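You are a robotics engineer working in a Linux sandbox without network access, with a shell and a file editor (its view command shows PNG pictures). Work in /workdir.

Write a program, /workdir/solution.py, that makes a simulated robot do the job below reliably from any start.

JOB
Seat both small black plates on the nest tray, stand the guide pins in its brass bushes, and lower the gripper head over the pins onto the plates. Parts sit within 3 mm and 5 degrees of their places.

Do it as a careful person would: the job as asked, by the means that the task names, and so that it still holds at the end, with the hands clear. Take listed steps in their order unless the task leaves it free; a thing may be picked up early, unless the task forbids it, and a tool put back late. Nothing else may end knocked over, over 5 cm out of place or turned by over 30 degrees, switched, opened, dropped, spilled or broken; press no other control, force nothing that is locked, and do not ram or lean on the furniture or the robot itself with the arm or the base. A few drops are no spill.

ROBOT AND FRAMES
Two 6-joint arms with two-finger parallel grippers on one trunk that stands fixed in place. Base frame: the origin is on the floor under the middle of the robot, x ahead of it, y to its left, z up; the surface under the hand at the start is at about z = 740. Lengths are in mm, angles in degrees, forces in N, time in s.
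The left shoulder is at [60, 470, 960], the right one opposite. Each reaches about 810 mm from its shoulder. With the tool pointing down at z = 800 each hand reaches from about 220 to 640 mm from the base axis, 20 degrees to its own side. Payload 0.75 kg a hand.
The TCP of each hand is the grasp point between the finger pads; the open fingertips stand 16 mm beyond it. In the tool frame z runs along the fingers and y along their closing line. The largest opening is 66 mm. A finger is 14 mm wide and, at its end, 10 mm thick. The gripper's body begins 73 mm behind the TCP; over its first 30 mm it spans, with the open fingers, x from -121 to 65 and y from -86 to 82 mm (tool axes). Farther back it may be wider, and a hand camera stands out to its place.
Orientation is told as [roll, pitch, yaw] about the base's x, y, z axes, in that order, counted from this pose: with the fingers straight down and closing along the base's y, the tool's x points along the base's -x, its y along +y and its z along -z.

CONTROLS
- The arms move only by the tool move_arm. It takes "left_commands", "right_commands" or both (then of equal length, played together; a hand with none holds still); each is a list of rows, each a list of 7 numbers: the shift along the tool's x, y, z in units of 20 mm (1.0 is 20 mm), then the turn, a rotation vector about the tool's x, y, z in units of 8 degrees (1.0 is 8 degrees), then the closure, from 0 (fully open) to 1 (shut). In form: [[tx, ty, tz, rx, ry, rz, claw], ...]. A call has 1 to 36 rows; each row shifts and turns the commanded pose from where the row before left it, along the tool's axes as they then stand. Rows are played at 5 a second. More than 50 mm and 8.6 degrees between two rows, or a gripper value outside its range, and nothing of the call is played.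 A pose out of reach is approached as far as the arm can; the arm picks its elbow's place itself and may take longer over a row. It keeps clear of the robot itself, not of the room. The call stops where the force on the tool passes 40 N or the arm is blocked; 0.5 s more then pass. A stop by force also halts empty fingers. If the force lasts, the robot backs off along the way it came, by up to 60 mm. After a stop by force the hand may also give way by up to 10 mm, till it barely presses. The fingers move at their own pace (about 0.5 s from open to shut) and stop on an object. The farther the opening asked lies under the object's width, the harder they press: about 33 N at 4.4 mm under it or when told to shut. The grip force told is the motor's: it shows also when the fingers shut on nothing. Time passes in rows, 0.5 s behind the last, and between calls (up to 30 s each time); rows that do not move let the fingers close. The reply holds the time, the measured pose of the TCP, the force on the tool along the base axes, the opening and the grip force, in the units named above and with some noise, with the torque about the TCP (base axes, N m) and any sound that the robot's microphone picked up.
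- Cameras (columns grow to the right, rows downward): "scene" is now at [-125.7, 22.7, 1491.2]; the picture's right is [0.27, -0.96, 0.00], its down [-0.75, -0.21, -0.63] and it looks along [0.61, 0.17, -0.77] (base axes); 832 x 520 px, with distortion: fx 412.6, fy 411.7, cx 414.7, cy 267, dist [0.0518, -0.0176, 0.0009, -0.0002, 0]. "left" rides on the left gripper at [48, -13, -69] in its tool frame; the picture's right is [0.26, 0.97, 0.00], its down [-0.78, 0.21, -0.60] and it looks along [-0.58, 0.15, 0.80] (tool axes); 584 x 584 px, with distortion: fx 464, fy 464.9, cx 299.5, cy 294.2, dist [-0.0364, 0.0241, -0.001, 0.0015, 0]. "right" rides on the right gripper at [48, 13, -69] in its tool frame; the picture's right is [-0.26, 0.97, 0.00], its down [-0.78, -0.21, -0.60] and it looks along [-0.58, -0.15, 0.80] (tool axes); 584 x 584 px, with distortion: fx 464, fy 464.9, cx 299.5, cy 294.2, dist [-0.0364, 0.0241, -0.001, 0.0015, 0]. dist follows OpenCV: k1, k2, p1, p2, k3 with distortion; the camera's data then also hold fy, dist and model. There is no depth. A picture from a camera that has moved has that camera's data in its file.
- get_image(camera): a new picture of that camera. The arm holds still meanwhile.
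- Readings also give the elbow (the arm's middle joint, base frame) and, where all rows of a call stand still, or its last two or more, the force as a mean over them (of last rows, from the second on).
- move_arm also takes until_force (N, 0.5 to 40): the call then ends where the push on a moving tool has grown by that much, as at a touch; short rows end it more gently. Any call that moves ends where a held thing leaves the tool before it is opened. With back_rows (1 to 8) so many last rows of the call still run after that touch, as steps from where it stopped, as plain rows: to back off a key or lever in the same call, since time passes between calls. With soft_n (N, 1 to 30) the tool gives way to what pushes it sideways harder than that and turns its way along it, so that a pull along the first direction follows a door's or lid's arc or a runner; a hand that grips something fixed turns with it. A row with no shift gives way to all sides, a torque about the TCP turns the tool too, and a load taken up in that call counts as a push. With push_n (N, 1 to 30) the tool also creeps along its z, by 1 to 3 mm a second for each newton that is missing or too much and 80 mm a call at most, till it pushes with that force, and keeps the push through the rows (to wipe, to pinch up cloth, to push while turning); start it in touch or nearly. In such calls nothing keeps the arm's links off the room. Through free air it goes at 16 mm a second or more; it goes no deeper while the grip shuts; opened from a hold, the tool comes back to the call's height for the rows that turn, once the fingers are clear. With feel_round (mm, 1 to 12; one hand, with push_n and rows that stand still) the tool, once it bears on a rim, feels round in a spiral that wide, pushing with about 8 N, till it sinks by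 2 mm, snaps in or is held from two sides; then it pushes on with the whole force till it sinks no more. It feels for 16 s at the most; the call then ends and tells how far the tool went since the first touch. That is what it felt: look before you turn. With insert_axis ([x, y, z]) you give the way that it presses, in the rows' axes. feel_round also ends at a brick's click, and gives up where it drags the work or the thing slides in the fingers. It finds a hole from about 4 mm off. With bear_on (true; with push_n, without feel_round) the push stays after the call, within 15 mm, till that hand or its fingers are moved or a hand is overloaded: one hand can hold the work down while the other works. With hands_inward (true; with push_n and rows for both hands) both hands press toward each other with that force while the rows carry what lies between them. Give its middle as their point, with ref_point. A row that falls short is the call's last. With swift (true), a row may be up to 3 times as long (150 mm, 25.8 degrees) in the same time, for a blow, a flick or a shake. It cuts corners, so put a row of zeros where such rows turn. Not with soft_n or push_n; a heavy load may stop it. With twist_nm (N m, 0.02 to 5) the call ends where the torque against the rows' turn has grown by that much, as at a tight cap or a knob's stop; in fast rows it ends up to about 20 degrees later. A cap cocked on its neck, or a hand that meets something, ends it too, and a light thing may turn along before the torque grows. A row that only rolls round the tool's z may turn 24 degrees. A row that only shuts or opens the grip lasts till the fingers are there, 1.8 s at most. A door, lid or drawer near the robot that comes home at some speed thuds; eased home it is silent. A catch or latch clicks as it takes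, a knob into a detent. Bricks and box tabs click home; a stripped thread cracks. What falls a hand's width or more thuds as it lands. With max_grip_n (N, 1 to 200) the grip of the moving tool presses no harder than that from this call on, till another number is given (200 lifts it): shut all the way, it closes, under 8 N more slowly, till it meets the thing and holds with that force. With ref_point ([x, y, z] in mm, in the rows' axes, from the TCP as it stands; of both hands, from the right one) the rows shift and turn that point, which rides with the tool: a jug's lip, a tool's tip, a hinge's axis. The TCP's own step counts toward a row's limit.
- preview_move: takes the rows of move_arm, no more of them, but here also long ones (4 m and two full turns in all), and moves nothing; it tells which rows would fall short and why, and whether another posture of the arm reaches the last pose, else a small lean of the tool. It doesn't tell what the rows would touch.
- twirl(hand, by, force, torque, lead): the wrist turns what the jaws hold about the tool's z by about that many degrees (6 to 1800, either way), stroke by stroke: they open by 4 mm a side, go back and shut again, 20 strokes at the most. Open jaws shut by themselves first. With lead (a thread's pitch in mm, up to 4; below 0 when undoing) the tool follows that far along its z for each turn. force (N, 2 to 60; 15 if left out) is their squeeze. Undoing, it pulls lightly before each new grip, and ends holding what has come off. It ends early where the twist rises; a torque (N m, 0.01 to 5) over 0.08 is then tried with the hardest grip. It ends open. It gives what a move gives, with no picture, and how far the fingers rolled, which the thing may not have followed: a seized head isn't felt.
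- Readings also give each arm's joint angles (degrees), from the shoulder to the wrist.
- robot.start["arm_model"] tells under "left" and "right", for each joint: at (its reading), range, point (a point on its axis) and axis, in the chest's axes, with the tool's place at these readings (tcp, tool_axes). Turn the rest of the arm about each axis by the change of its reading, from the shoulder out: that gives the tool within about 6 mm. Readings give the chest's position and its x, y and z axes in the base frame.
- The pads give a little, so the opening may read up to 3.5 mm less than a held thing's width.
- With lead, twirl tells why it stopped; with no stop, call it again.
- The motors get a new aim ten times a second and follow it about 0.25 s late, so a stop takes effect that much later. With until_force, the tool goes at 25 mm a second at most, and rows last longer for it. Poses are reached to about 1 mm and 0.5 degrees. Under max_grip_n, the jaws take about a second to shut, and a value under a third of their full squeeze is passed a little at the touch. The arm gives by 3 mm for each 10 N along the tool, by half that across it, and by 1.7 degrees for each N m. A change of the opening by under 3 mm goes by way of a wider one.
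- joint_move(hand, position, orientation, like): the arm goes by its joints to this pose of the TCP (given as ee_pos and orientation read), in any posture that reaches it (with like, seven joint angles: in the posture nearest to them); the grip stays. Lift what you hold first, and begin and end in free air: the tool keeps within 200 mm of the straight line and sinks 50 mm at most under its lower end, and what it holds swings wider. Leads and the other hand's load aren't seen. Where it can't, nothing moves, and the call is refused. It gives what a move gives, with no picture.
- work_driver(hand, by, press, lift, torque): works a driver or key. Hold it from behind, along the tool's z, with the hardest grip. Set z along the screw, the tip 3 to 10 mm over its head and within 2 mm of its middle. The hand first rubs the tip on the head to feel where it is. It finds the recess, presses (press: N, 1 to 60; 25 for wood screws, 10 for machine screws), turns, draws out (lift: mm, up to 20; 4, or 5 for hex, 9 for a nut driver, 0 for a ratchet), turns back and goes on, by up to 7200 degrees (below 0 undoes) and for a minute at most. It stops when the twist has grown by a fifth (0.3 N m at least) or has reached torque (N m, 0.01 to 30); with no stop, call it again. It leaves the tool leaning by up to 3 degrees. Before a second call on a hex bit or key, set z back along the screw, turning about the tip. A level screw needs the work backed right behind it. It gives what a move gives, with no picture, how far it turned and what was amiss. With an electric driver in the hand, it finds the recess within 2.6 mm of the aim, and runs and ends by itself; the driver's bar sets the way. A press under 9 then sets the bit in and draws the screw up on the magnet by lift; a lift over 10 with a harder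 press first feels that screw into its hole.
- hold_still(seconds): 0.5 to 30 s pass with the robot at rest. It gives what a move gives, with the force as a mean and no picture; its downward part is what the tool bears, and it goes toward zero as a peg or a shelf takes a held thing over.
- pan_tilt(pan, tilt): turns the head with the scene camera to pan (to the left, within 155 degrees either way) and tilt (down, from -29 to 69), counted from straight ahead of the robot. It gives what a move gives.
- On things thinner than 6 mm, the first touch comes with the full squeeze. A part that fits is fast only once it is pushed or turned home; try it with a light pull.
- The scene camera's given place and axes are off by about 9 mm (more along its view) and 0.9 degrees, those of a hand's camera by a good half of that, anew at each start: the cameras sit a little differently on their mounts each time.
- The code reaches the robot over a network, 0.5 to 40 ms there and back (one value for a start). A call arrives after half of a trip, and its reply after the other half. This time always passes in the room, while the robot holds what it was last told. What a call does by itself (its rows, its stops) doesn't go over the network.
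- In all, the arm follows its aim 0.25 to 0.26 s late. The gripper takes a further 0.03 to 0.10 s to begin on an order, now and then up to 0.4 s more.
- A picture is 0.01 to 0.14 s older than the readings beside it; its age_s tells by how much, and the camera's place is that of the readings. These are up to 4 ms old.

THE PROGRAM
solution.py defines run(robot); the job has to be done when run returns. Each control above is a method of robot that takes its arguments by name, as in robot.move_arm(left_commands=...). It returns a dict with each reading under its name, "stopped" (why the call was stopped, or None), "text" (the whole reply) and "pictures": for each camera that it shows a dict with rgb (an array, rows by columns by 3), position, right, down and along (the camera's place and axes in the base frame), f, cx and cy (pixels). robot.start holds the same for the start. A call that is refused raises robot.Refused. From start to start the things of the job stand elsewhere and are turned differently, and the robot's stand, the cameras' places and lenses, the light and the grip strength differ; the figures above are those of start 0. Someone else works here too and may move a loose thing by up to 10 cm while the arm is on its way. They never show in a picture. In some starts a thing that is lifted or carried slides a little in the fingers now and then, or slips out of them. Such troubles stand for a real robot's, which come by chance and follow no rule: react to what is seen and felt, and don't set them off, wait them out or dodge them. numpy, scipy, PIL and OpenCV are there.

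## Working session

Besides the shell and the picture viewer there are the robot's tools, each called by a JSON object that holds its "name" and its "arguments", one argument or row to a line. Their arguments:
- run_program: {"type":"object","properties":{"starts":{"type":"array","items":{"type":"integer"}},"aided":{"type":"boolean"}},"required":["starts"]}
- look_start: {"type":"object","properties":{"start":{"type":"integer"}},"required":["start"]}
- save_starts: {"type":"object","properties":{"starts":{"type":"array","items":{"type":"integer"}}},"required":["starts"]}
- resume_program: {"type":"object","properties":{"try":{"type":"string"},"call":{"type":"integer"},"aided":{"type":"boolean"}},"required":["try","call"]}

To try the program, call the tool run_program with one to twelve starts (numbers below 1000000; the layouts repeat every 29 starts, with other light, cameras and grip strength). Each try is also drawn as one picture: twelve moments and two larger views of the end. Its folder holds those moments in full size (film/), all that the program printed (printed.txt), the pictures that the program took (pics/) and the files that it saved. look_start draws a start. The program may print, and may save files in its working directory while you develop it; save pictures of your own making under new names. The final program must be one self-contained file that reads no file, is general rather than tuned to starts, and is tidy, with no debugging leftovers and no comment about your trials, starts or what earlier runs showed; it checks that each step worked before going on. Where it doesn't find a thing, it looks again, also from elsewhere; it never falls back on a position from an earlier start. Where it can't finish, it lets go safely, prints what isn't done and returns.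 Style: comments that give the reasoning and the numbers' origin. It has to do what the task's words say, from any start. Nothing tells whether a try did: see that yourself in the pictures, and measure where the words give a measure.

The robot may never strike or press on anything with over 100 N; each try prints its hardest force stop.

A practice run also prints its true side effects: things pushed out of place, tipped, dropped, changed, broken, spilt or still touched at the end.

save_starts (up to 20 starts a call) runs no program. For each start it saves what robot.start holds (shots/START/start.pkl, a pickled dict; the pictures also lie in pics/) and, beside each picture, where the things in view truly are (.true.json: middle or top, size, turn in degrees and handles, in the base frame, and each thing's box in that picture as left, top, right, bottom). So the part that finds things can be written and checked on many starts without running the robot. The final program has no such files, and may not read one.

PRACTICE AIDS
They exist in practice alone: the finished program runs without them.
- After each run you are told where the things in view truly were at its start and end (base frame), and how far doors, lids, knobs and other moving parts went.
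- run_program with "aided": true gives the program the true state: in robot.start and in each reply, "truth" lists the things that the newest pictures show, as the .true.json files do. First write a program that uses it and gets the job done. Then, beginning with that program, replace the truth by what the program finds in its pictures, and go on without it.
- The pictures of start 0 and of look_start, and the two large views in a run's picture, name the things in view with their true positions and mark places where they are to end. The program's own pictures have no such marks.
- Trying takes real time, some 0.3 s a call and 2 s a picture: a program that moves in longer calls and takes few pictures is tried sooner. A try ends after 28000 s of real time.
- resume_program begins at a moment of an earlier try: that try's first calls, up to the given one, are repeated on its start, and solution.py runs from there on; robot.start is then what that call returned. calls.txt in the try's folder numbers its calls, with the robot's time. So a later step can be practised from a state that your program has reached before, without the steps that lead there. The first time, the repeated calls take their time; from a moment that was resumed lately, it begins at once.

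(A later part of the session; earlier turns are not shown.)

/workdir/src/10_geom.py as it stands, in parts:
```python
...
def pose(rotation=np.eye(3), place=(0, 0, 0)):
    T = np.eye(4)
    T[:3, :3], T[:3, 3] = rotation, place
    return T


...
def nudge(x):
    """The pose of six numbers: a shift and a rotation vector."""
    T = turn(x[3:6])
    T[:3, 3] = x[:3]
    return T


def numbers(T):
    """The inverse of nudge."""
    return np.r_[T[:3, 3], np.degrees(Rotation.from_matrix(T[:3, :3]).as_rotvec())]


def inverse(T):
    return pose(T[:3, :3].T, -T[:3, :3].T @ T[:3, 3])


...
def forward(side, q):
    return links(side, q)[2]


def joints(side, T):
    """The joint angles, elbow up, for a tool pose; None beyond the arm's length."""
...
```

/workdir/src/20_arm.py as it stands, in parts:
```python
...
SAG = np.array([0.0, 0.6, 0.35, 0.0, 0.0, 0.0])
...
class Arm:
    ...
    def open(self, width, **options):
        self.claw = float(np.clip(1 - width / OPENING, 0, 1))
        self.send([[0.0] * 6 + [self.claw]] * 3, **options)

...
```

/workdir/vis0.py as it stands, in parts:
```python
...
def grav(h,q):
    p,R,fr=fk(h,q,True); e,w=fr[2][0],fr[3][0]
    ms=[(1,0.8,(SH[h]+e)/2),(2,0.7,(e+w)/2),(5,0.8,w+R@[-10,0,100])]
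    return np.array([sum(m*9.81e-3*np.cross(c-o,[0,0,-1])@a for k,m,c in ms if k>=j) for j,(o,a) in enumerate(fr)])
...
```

View /workdir/v/a.png

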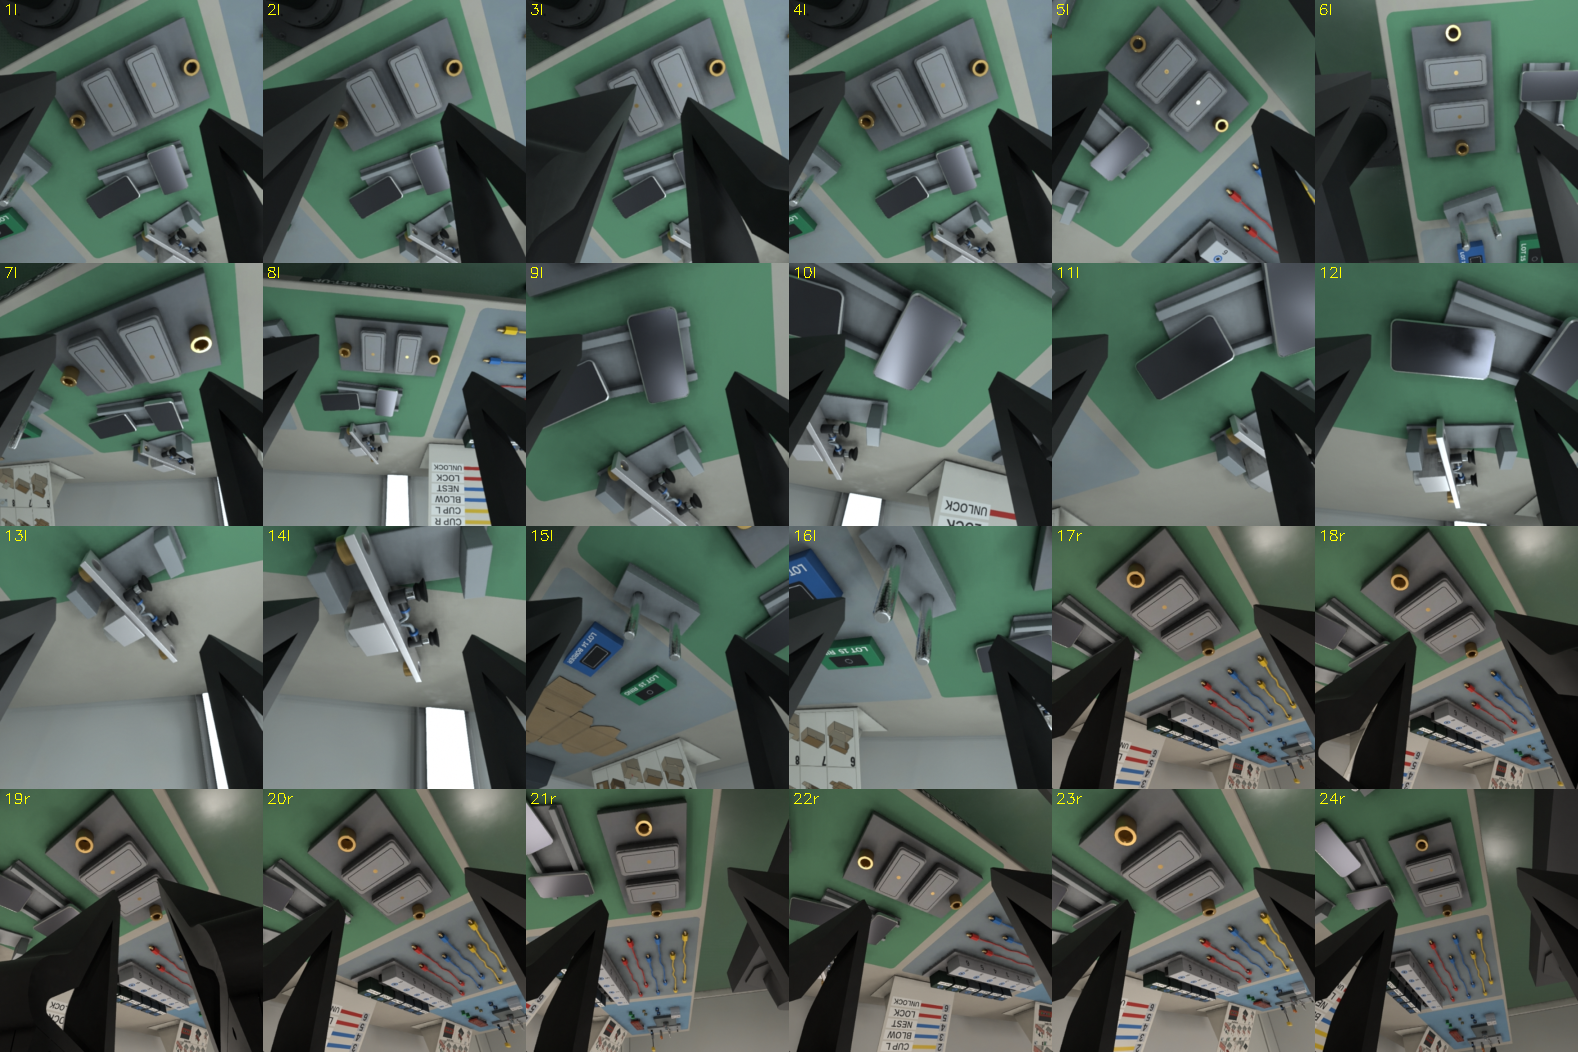

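```bash
cd /workdir; cat > lib.py <<'E'
import glob,pickle,sys
for _f in sorted(glob.glob('/workdir/src/[0-9]*.py')): exec(compile(open(_f).read(),_f,'exec'))
np.set_printoptions(suppress=True,precision=2,linewidth=190)
def load(n): return pickle.load(open(glob.glob(f'/workdir/runs/{int(n):03d}_*/rec.pkl')[0],'rb'))
def rq(r,h): return np.delete(np.array(r[h+'_joint angles'],float),2)
def grid(T,cols,out='/workdir/v/a.png'):
    H=max(t.shape[0] for t in T);W=max(t.shape[1] for t in T)
    T=[np.pad(t,((0,H-t.shape[0]),(0,W-t.shape[1]),(0,0))) for t in T]
    while len(T)%cols: T.append(T[0]*0)
    cv2.imwrite(out,np.vstack([np.hstack(T[i:i+cols]) for i in range(0,len(T),cols)]))
E
cat > t9.py <<'E'
from lib import *
np.set_printoptions(precision=1,sign=' ')
L=load(sys.argv[1]); last=L[0][2]; c=0
for n,k,r in L[1:]:
    if n=='move_arm':
        h='left' if 'left_commands' in k else 'right'; q0=rq(last,h); T=forward(h,q0-SAG)
        for row in k[h+'_commands']: T=T@nudge(np.array(row[:6])*[20,20,20,8,8,8])
        qc=joints(h,T); c+=1
        if int(sys.argv[2])<=c<int(sys.argv[3]) and len(k[h+'_commands'])<5 and qc is not None and np.abs(qc+SAG-q0).max()>.01: print(c,h[0],rq(r,h).astype(int),'cmd',qc+SAG-q0,'got',rq(r,h)-q0,[l[:60] for l in r if 'reach' in l])
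    if 'left_ee_pos' in r: last=r
E
python3 t9.py 8 20 75
```

```text
21 l [ 33  44  53   0  92   3] cmd [ 0.6 -1.8  2.1  0.1 -1.2 -0.1] got [ 0.6 -0.6  2.1  0.1 -1.2 -0.3] []
22 l [ 33  44  53   0  92   3] cmd [-0.3 -0.2 -0.9 -0.   0.3  0.2] got [ 0.  -0.1  0.   0.  -0.1  0.1] []
23 l [ 33  43  49   0  96   3] cmd [ 0.  -0.9 -4.2  0.   5.1  0. ] got [-0.1 -0.8 -4.2  0.   4.8  0.1] []
25 l [40 30 82 -8 60 54] cmd [-0.4  4.6  4.9 -0.5 -8.8  1.3] got [ 0.   3.4  4.3 -0.5 -8.8  1.2] []
26 l [39 30 83 -8 59 54] cmd [-0.1  0.1  0.6 -0.  -0.   0.1] got [-0.3  0.   1.2  0.  -0.4  0.1] []
27 l [40 30 83 -8 59 54] cmd [ 0.3  0.1 -0.9 -0.1  0.4  0. ] got [ 0.1  0.   0.  -0.1  0.   0.2] []
28 l [40 27 78 -8 68 53] cmd [-0.  -4.8 -4.7  0.8  8.3 -1.4] got [ 0.  -3.  -5.   0.6  8.4 -1.1] []
30 l [ 41  48  46   0  84   1] cmd [ 0.   1.   6.5  0.2 -6.4  0.3] got [ 0.   0.7  6.8  0.2 -6.7 -0.1] []
31 l [ 41  49  44   0  86   1] cmd [ 0.1  0.3 -2.1  0.   0.8  0.2] got [ 0.2  0.8 -2.6  0.   1.2  0.3] []
32 l [ 41  49  46   0  84   1] cmd [-0.3 -1.1  1.4  0.  -0.7 -0.2] got [ 0.   0.   1.9  0.  -1.2  0. ] []
33 l [ 41  49  38   0  92   1] cmd [ 0.  -0.5 -7.5 -0.   7.6 -0. ] got [ 0.  -0.5 -7.9  0.   7.9  0. ] []
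35 l [45 50 46 -3 80 45] cmd [ 0.   1.1  8.8 -0.2 -8.6  0.8] got [ 0.   0.6  8.3 -0.3 -8.   1. ] []
36 l [45 51 45 -3 79 45] cmd [ 0.   0.5 -1.4  0.3 -0.5 -0.5] got [ 0.   0.9 -1.2  0.  -0.3 -0.1] []
37 l [45 51 46 -3 79 45] cmd [ 0.  -1.1  0.9  0.1 -0.3 -0.1] got [ 0.   0.   0.5  0.1 -0.4 -0.2] []
38 l [45 50 36 -3 89 44] cmd [  0.   -0.8 -10.    0.1  10.   -0.7] got [ 0.  -0.5 -9.9  0.3 10.2 -1. ] []
40 l [29 46 40  0 77 -1] cmd [ 0.7  0.6 -2.6  0.1  1.5 -0.1] got [ 0.7 -0.2 -2.3  0.3  1.3 -0.2] []
41 l [ 29  46  40   0  77   0] cmd [-0.3  0.6  0.9 -0.2 -0.2  0.2] got [-0.1  0.1  0.5  0.   0.1  0.1] []
42 l [ 29  46  40   0  77   0] cmd [-0.2  0.2  0.1 -0.2 -0.2  0. ] got [-0.2  0.   0.1  0.   0.   0. ] []
45 l [33 56 33 -8 71 25] cmd [-0.4  6.3 -4.2 -0.1 -1.3  0.4] got [-0.2  5.4 -2.6 -0.3 -2.1  0.6] []
46 l [33 58 30 -8 73 24] cmd [ 0.4  1.1 -2.   0.4  1.2 -0.5] got [ 0.2  1.9 -3.3  0.2  2.  -0.4] []
47 l [33 58 31 -8 72 25] cmd [-0.3 -1.1  1.3 -0.2 -1.1  0.2] got [ 0.   0.2  1.2 -0.3 -1.1  0.3] []
48 l [33 51 36 -8 74 24] cmd [ 0.4 -7.1  4.5  0.1  2.7 -0.4] got [ 0.  -7.2  5.6  0.1  1.6 -0.3] []
50 l [58 25 79  0 65 -2] cmd [-0.7 -0.1  0.8  1.1 -0.3 -0.9] got [-0.5 -0.2  1.   1.1 -0.2 -0.9] []
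51 l [58 25 79  0 65 -1] cmd [ 0.3  1.  -0.9  0.1 -0.1  0.2] got [ 0.1  0.  -0.1  0.  -0.3  0.1] []
53 l [ 64  31  80 -14  52  41] cmd [ 0.2  0.6 -1.1 -0.6  0.5  0.7] got [ 0.3  0.7 -0.6 -1.   0.4  1.2] []
54 l [ 64  31  80 -14  52  41] cmd [-0.3 -1.1  0.9  0.4 -0.2 -0.5] got [ 0.   0.   0.2  0.1 -0.1  0. ] []
56 l [-10 -15 114   0  81   0] cmd [ 1.   1.3 -0.6 -0.6 -0.4  1.1] got [ 0.7  0.3  0.  -0.3 -0.2  0.7] []
58 r [66 45 43  0 75 -2] cmd [-0.5 -0.5 -1.2  0.2  0.7  0.3] got [-0.4  0.2 -1.5  0.   0.3  0.3] []
59 r [66 45 44  0 75 -3] cmd [ 0.3 -0.7  0.9  0.2  0.1 -0.2] got [ 0.   0.   0.4  0.2  0.  -0.2] []
64 r [ 57  46  38  10  84 -42] cmd [ 0.6 -1.9  2.3 -0.5 -0.7 -0.3] got [ 0.4 -0.3  1.7 -0.1 -0.2 -0.4] []
65 r [ 57  45  38  10  83 -42] cmd [-0.3 -0.5 -0.9 -0.1 -0.3  0.2] got [-0.2 -1.1  0.7 -0.2 -1.3  0. ] []
67 r [73 48 34 -6 84 24] cmd [-0.7  0.4  1.7  0.6 -0.4  0.1] got [-0.6  0.3  1.7  0.3 -0.2  0.3] []
68 r [73 48 34 -6 83 24] cmd [ 0.3  0.1 -0.9  0.1  0.1 -0.2] got [ 0.   0.1 -0.3  0.2 -0.2  0. ] []
70 r [66 45 53  1 61 -4] cmd [ 0.2 -0.4 -1.  -0.1 -0.2 -0. ] got [ 0.  -0.1 -0.4  0.2 -0.3 -0.4] []
71 r [66 44 53  1 61 -4] cmd [ 0.1 -0.3  0.9 -0.2  0.2  0.4] got [ 0.  -0.6  0.5  0.  -0.3  0. ] []
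73 r [ 61  40  31   5  99 -27] cmd [ 0.3  2.  -0.5  0.1  0.1 -0.3] got [ 0.3  0.6 -0.9  0.2  0.4 -0.3] []
74 r [ 61  40  31   5  99 -28] cmd [-0.3  0.3  0.9 -0.2 -0.3  0. ] got [-0.2  0.7  0.3  0.   0.2 -0.2] []
```

```bash
cd /workdir; cat > t10.py <<'E'
from lib import *
import vis0
def jac(h,q):
    T=forward(h,q); J=[]
    for e in np.eye(6):
        T2=forward(h,q+e*0.01); J.append(np.r_[(T2[:3,3]-T[:3,3])/1000,np.radians(numbers(T2@inverse(T))[3:])]/np.radians(0.01))
    return np.array(J).T
def tau(r,h): return -jac(h,rq(r,h)).T@np.r_[r[h+'_force'],r[h+'_ft_torque']]
if __name__=='__main__':
    X=[];F=[]
    L6=pickle.load(open('runs/006_start0/log.pkl','rb'))[0]; h='left'
    e=np.array([joints(h,pose(*r['cmd'][h][::-1]))-rq(r,h) for r in L6[3:]]); t=np.array([tau(r,h) for r in L6[3:]])
    for j in range(6):
        de,dt=e[3:,j]-e[:-3,j],t[3:,j]-t[:-3,j]; k=de@dt/(de@de); print(j,'Nm/deg',k.round(2),'res',(dt-k*de).std().round(3),'rng',np.percentile(t[:,j],[3,97]))
    for run in sys.argv[1:]:
        L=load(run); last=L[0][2]
        for n,k,r in L[1:]:
            if n=='move_arm':
                h='left' if 'left_commands' in k else 'right'; q0=rq(last,h); T=forward(h,q0-SAG)
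                for row in k[h+'_commands']: T=T@nudge(np.array(row[:6])*[20,20,20,8,8,8])
                qc=joints(h,T); q=rq(r,h)
                if qc is not None and np.abs(q-q0).max()<2.5: X.append((qc+SAG-q,tau(r,h)-tau(last,h)))
                F.append((q-q0,tau(r,h),vis0.grav(h,q)))
            if 'left_ee_pos' in r: last=r
    X=np.array(X);F=np.array(F)
    for j in range(6):
        de,dt=X[:,0,j],X[:,1,j]; k=de@dt/(de@de); m=np.abs(F[:,0,j])>.35; s=np.sign(F[m,0,j]); g=F[m,2,j]
        A=np.c_[s,s*np.abs(g),0*s+1,g]; c=np.linalg.lstsq(A,F[m,1,j],rcond=None)[0]
        print(j,'Nm/deg',k.round(2),'res',(dt-k*de).std().round(3),'fric',c,(F[m,1,j]-A@c).std().round(3),'mean',(F[m,1,j]*s).mean().round(2),(F[m,1,j]*s).std().round(2))
E
python3 t10.py 8
```

```text
0 Nm/deg 0.37 res 0.269 rng [-0.4   0.33]
1 Nm/deg 0.25 res 0.467 rng [-1.06  0.87]
2 Nm/deg 2.22 res 0.454 rng [-1.59  1.4 ]
3 Nm/deg nan res nan rng [-0.16  0.15]
4 Nm/deg -1.44 res 0.378 rng [-0.79  0.8 ]
5 Nm/deg -0.02 res 0.025 rng [-0.04  0.03]
0 Nm/deg 0.16 res 0.381 fric [ 0.02  0.   -0.06  0.  ] 0.22 mean 0.02 0.23
1 Nm/deg -0.34 res 1.231 fric [ 0.    0.01  0.33 -0.09] 0.793 mean 0.05 0.86
2 Nm/deg 2.8 res 1.776 fric [-1.29  0.71  1.66 -0.48] 0.885 mean 1.17 0.89
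3 Nm/deg 0.06 res 0.166 fric [-0.03  0.5   0.   -0.06] 0.073 mean 0.02 0.08
4 Nm/deg -0.26 res 1.761 fric [-0.64  1.18  0.33 -1.45] 0.983 mean -0.42 1.01
5 Nm/deg 0.06 res 0.039 fric [ 0.    4.04 -0.    2.36] 0.021 mean 0.01 0.02/workdir/t10.py:14: RuntimeWarning: invalid value encountered in scalar divide
  de,dt=e[3:,j]-e[:-3,j],t[3:,j]-t[:-3,j]; k=de@dt/(de@de); print(j,'Nm/deg',k.round(2),'res',(dt-k*de).std().round(3),'rng',np.percentile(t[:,j],[3,97]))
```

```bash
cd /workdir; ls; cat src/10_geom.py
```

```text
T5.pkl
T5b.pkl
__pycache__
base.py
crop.py
dev.py
exp_data.py
grid.py
kin.py
lib.py
mont.py
pics
pv.py
runs
shots
show.py
solution.py
src
start0
t1.py
t10.py
t2.py
t3.py
t4.py
t5.py
t6.py
t7.py
t8.py
t9.py
v
vis0.py
import itertools

import cv2
import numpy as np
from scipy.spatial.transform import Rotation

TABLE = 740.0  # height of the bench top, from the task
UP = np.array([0.0, 0.0, 1.0])


class GiveUp(Exception):
    """A step can't be finished."""


# ---------------------------------------------------------------- poses (4x4, mm and degrees)

def unit(v):
    return v / (np.linalg.norm(v, axis=-1, keepdims=True) + 1e-12)


def pose(rotation=np.eye(3), place=(0, 0, 0)):
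    T = np.eye(4)
    T[:3, :3], T[:3, 3] = rotation, place
    return T


def shift(x, y=0.0, z=0.0):
    return pose(place=x if np.ndim(x) else (x, y, z))


def turn(x, y=0.0, z=0.0):
    """The pose of a rotation vector."""
    return pose(cv2.Rodrigues(np.radians(np.array(x if np.ndim(x) else (x, y, z), float)))[0])


def nudge(x):
    """The pose of six numbers: a shift and a rotation vector."""
    T = turn(x[3:6])
    T[:3, 3] = x[:3]
    return T


def numbers(T):
    """The inverse of nudge."""
    return np.r_[T[:3, 3], np.degrees(Rotation.from_matrix(T[:3, :3]).as_rotvec())]


def inverse(T):
    return pose(T[:3, :3].T, -T[:3, :3].T @ T[:3, 3])


def carry(T, points):
    return np.asarray(points, float) @ T[:3, :3].T + T[:3, 3]


def angle(a, b):
    return float(np.degrees(np.arccos(np.clip(unit(a) @ unit(b), -1, 1))))


def heading(v):
    return float(np.degrees(np.arctan2(v[1], v[0])))


def gap(A, B):
    """Distance and angle between two poses."""
    d = numbers(inverse(A) @ B)
    return np.linalg.norm(d[:3]), np.linalg.norm(d[3:])


def aimed(T, axis):
    """T turned the shortest way, about its origin, so that its z runs along axis."""
    return pose(turn(unit(np.cross(T[:3, 2], axis)) * angle(T[:3, 2], axis))[:3, :3] @ T[:3, :3], T[:3, 3])


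def tool_axes(azimuth, lean=0.0, roll=0.0):
    """Fingers down, then leaning toward azimuth; the hand camera is on the trailing side."""
    return turn(0, 0, azimuth) @ turn(0, -lean, 0) @ turn(roll, 0, 0) @ turn(0, 180, 0)


# ---------------------------------------------------------------- the arms' kinematics
# Lengths and joint ranges are those of robot.start["arm_model"]. The arms mirror each other,
# so the three joints that turn about a link's own axis count the other way on the left.

SHOULDER = {"left": np.array([60.0, 470.0, 960.0]), "right": np.array([60.0, -470.0, 960.0])}
SENSE = {"left": np.array([-1, 1, 1, -1, 1, -1]), "right": np.ones(6)}
UPPER_ARM, FOREARM, HAND = np.array([60.0, 0.0, 300.0]), 300.0, 199.7
# The ranges less a margin. The elbow is straight at 11 degrees and the wrist at 0: near these
# a small step of the tool takes a large one of the joints.
JOINT_MIN = np.array([-170, -100, 22, -120, 14, -170])
JOINT_MAX = np.array([170, 68, 168, 120, 122, 170])


def about_z(a):
    return np.array([[np.cos(a), -np.sin(a), 0], [np.sin(a), np.cos(a), 0], [0, 0, 1]])


def about_y(a):
    return np.array([[np.cos(a), 0, np.sin(a)], [0, 1, 0], [-np.sin(a), 0, np.cos(a)]])


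def links(side, q):
    """Elbow, wrist and tool pose at the joint angles q."""
    a = np.radians(q) * SENSE[side]
    R = about_z(a[0]) @ about_y(a[1])
    elbow = SHOULDER[side] + R @ UPPER_ARM
    R = R @ about_y(a[2])
    wrist = elbow + FOREARM * R[:, 2]
    R = R @ about_z(a[3]) @ about_y(a[4]) @ about_z(a[5])
    return elbow, wrist, pose(R, wrist + HAND * R[:, 2])


def forward(side, q):
    return links(side, q)[2]


def joints(side, T):
    """The joint angles, elbow up, for a tool pose; None beyond the arm's length."""
    w = T[:3, 3] - HAND * T[:3, 2] - SHOULDER[side]
    d, upper, kink = np.linalg.norm(w), np.linalg.norm(UPPER_ARM), np.arctan2(UPPER_ARM[0], UPPER_ARM[2])
    if not 50 < d < upper + FOREARM:
        return None
    waist = np.arctan2(w[1], w[0])
    shoulder = np.arccos(w[2] / d) - np.arccos((upper ** 2 + d ** 2 - FOREARM ** 2) / (2 * upper * d)) - kink
    elbow = np.pi + kink - np.arccos((upper ** 2 + FOREARM ** 2 - d ** 2) / (2 * upper * FOREARM))
    M = (about_z(waist) @ about_y(shoulder + elbow)).T @ T[:3, :3]
    wrist = np.arctan2(M[1, 2], M[0, 2]), np.arccos(np.clip(M[2, 2], -1, 1)), np.arctan2(M[2, 1], -M[2, 0])
    return np.degrees([waist, shoulder, elbow, *wrist]) * SENSE[side]
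```

```bash
cd /workdir; cat src/20_arm.py; cat src/dev_rec.py; cat exp_data.py; cat lib.py
```

```text
# ---------------------------------------------------------------- moving an arm

OPENING = 66.0
# Half the dead band that friction gives each joint, and how far the arm's weight drags the
# shoulder and elbow below their aim: from stepping the arm to and fro.
DEAD_BAND = np.array([0.15, 0.55, 0.45, 0.1, 0.12, 0.12])
SAG = np.array([0.0, 0.6, 0.35, 0.0, 0.0, 0.0])


def camera_mount(side):
    """The hand camera in the tool frame, as given in the task."""
    s = 1 if side == "left" else -1
    axes = [[0.256 * s, -0.7758, -0.5768], [0.9667, 0.2055 * s, 0.1527 * s], [0.0, -0.5966, 0.8025]]
    return pose(Rotation.from_matrix(axes).as_matrix(), (48, -13 * s, -69))


class Arm:
    """One arm, moved in true poses: the joint readings plus offsets that the pictures give."""

    def __init__(self, robot, side):
        self.robot, self.side = robot, side
        self.offsets = np.zeros(6)
        self.mount = camera_mount(side)
        self.wound = np.zeros(6)  # how far each joint's aim is ahead of it, within the dead band
        self.claw = 0.0
        self.take(robot.start)

    def take(self, reply):
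        self.reply = reply
        # The third of the seven joints is fixed. The angles are less noisy than the pose reading.
        self.reading = np.delete(np.array(reply[self.side + "_joint angles"], float), 2)
        self.width = reply[self.side + "_gripper_width"]
        self.force = np.array(reply[self.side + "_force"], float)
        return reply

    @property
    def q(self):
        return self.reading + self.offsets

    @property
    def tool(self):
        return forward(self.side, self.q)

    def solve(self, T, slack=0.0):
        """Joint angles for the true pose T, or None where it is out of comfortable reach."""
        q = joints(self.side, T)
        if q is None:
            return None
        inside = (q - self.offsets >= JOINT_MIN - slack) & (q - self.offsets <= JOINT_MAX + slack)
        return q if inside.all() else None

    def send(self, rows, **options):
        return self.take(self.robot.move_arm(**{self.side + "_commands": rows}, **options))

    def play(self, path, rest=1, **options):
        """Run through true joint angles. Each joint is aimed a dead band ahead, so that it follows.

        Rows count from the commanded pose, which is never told, so they are built as steps from
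        where the arm is measured to be.
        """
        begin, wound_before = self.q, self.wound
        last, rows = begin, []
        aim = forward(self.side, begin + self.wound - SAG)
        for q in path:
            self.wound = np.clip(self.wound + 8 * (q - last), -DEAD_BAND, DEAD_BAND)
            goal = forward(self.side, q + self.wound - SAG)
            step = numbers(inverse(aim) @ goal)
            parts = int(max(np.linalg.norm(step[:3]) / 48, np.linalg.norm(step[3:]) / 8.4)) + 1
            rows += [[*map(float, step / parts / [20, 20, 20, 8, 8, 8]), self.claw]] * parts
            last, aim = q, goal
        rows += [[0.0] * 6 + [self.claw]] * rest
        for first in range(0, len(rows), 36):
            if self.send(rows[first:first + 36], **options)["stopped"]:
                self.wound = np.zeros(6)
                return False
        if np.abs(last - begin).max() < 3 and np.abs(self.q - last).max() < 2:
            self.wound = np.clip(self.wound + last - self.q, -DEAD_BAND, DEAD_BAND)
        return True

    def line(self, goal, step=25.0, **options):
        """Go straight to a pose, step mm a row. False if the move was stopped."""
        here = self.tool
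        spin = numbers(goal @ inverse(here))[3:]
        way = goal[:3, 3] - here[:3, 3]
        count = int(max(np.linalg.norm(way) / step, np.linalg.norm(spin) / 6)) + 1
        path = [self.solve(shift(here[:3, 3] + way * t) @ turn(spin * t) @ pose(here[:3, :3]), slack=8)
                for t in np.arange(1, count + 1) / count]
        if any(q is None for q in path):
            raise GiveUp("a straight move leaves the %s arm's reach" % self.side)
        return self.play(path, **options)

    def settle(self, goal, tolerance=0.6, tries=4):
        """Take out what friction left over; a degree counts as 2 mm."""
        for _ in range(tries):
            distance, turned = gap(self.tool, goal)
            if max(distance, 2 * turned) < tolerance or not self.line(goal):
                return

    def open(self, width, **options):
        self.claw = float(np.clip(1 - width / OPENING, 0, 1))
        self.send([[0.0] * 6 + [self.claw]] * 3, **options)

    def swing(self, q, step=40.0):
        """Go to the joint angles q, all joints together, starting and ending gently."""
        begin = self.q
        poses = [forward(self.side, begin + (q - begin) * t) for t in np.linspace(0, 1, 9)]
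        length, turned = np.sum([gap(a, b) for a, b in zip(poses, poses[1:])], axis=0)
        count = int(max(length / step, turned / 7)) + 2
        pace = np.minimum(np.minimum(np.arange(count) + 1, count - np.arange(count)), 2.0)
        return self.play([begin + (q - begin) * t for t in np.cumsum(pace) / pace.sum()])


# ---- DEV ONLY
import pickle as _pickle, time as _time, traceback as _tb
np.set_printoptions(suppress=True,precision=1,linewidth=170)
class Rec:
    def __init__(s,robot): s.r=robot; s.start=robot.start; s.Refused=robot.Refused; s.log=[('start',{},robot.start)]
    def __getattr__(s,n):
        def f(**k):
            r=getattr(s.r,n)(**k); s.log.append((n,k,r)); return r
        return f
_run=run
def run(robot):
    r=Rec(robot)
    try: _run(r)
    except Exception: _tb.print_exc(); print('CRASH',_tb.format_exc()[-600:])
    _pickle.dump(r.log,open('rec.pkl','wb'))
    print('calls',len(r.log),'pics',sum(l[0]=='get_image' for l in r.log),'cpu',round(_time.process_time()))

def hand_low(T):
    P=np.array([[x,y,z] for x in(-121,65) for y in(-86,82) for z in(-73,-103)]+[[x,y,16] for x in(-7,7) for y in(-43,43)])
    return carry(T,P)
def run(robot):
    arms={s:Arm(robot,s) for s in SHOULDER}
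    tr=robot.start['truth']; rng=np.random.default_rng(0)
    def travel(a,T):
        q=a.solve(T)
        low=min(hand_low(forward(a.side,a.q+(q-a.q)*t))[:,2].min() for t in np.linspace(0,1,12))
        if low<868:
            def lift(T):
                for dz in (max(0,905-hand_low(T)[:,2].min()),):
                    for back in range(0,200,15):
                        u=unit((SHOULDER[a.side]-T[:3,3])*[1,1,0]); q=a.solve(shift(u*back+UP*dz)@T)
                        if q is not None: return q
            a.swing(lift(a.tool)); a.swing(lift(T))
        a.swing(q); a.settle(T,1.0,2)
        print(a.side,np.array(gap(a.tool,T)),end=' ')
    def view(a,target,dist,az0,lean0,low=862,fixaz=0.3):
        best=None
        for az in range(-180,180,10):
            for lean in range(-30,46,5):
              for dd in(1,1.2,1.5,1.9):
                R=tool_axes(az,lean); c=carry(a.mount,unit(np.array([0.02 if a.side=='left' else -0.05,-0.22,1]))*dist*dd)
                T=shift(np.array(target)-carry(R,c))@R; P=hand_low(T)
                if P[:,2].min()<low or P[:,0].max()>720: continue
                q=a.solve(T)
                if q is None: continue
                cost=abs((az-az0+180)%360-180)*fixaz+abs(lean-lean0)+100*(dd-1)+max(0,abs(q[3])-40)
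                if best is None or cost<best[0]: best=(cost,T)
        if best is None: print('noview'); return
        travel(a,best[1]); robot.get_image(camera=a.side)
    park={'left':shift(330,520,1020)@tool_axes(10,0),'right':shift(330,-520,1020)@tool_axes(-10,0)}
    for s,a in arms.items(): a.swing(a.solve(park[s]))
    robot.pan_tilt(pan=3,tilt=50); tr=list({(t['name'],tuple(t['centre'])):t for t in tr+robot.get_image(camera='scene')['truth']}.values())
    get=lambda n:[np.array(t['centre']) for t in tr if t['name']==n]
    tray=get('nest tray')[0]
    for s,a in arms.items():
        az=heading(tray-SHOULDER[s])
        for k,(da,lean,dist) in enumerate([(0,-10,300),(70,-20,330),(-70,-20,330),(0,20,260),(35,10,420)]):
            view(a,tray,dist,az+da,lean)
            if k==0:
                for w in(44,22,66): a.open(w); a.take(robot.hold_still(seconds=.5)); robot.get_image(camera=s)
        mine=lambda p:(np.linalg.norm(p-SHOULDER['left'])<np.linalg.norm(p-SHOULDER['right'])+20)==(s=='left')
        for p in get('small black plate'):
            if mine(p): view(a,p,220,heading(p-SHOULDER[s]),-10,850); view(a,p,170,heading(p-SHOULDER[s])+40,15,850)
        for p in get('gripper head'):
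            if mine(p): view(a,p,300,heading(p-SHOULDER[s]),-10); view(a,p,200,heading(p-SHOULDER[s])-50,10)
        if s=='left' and len(get('guide pin')):
            p=np.mean(get('guide pin'),0); view(a,p,240,heading(p-SHOULDER[s]),10); view(a,p+[0,0,20],170,heading(p-SHOULDER[s])+30,20)
        travel(a,park[s])
import glob,pickle,sys
for _f in sorted(glob.glob('/workdir/src/[0-9]*.py')): exec(compile(open(_f).read(),_f,'exec'))
np.set_printoptions(suppress=True,precision=2,linewidth=190)
def load(n): return pickle.load(open(glob.glob(f'/workdir/runs/{int(n):03d}_*/rec.pkl')[0],'rb'))
def rq(r,h): return np.delete(np.array(r[h+'_joint angles'],float),2)
def grid(T,cols,out='/workdir/v/a.png'):
    H=max(t.shape[0] for t in T);W=max(t.shape[1] for t in T)
    T=[np.pad(t,((0,H-t.shape[0]),(0,W-t.shape[1]),(0,0))) for t in T]
    while len(T)%cols: T.append(T[0]*0)
    cv2.imwrite(out,np.vstack([np.hstack(T[i:i+cols]) for i in range(0,len(T),cols)]))
```

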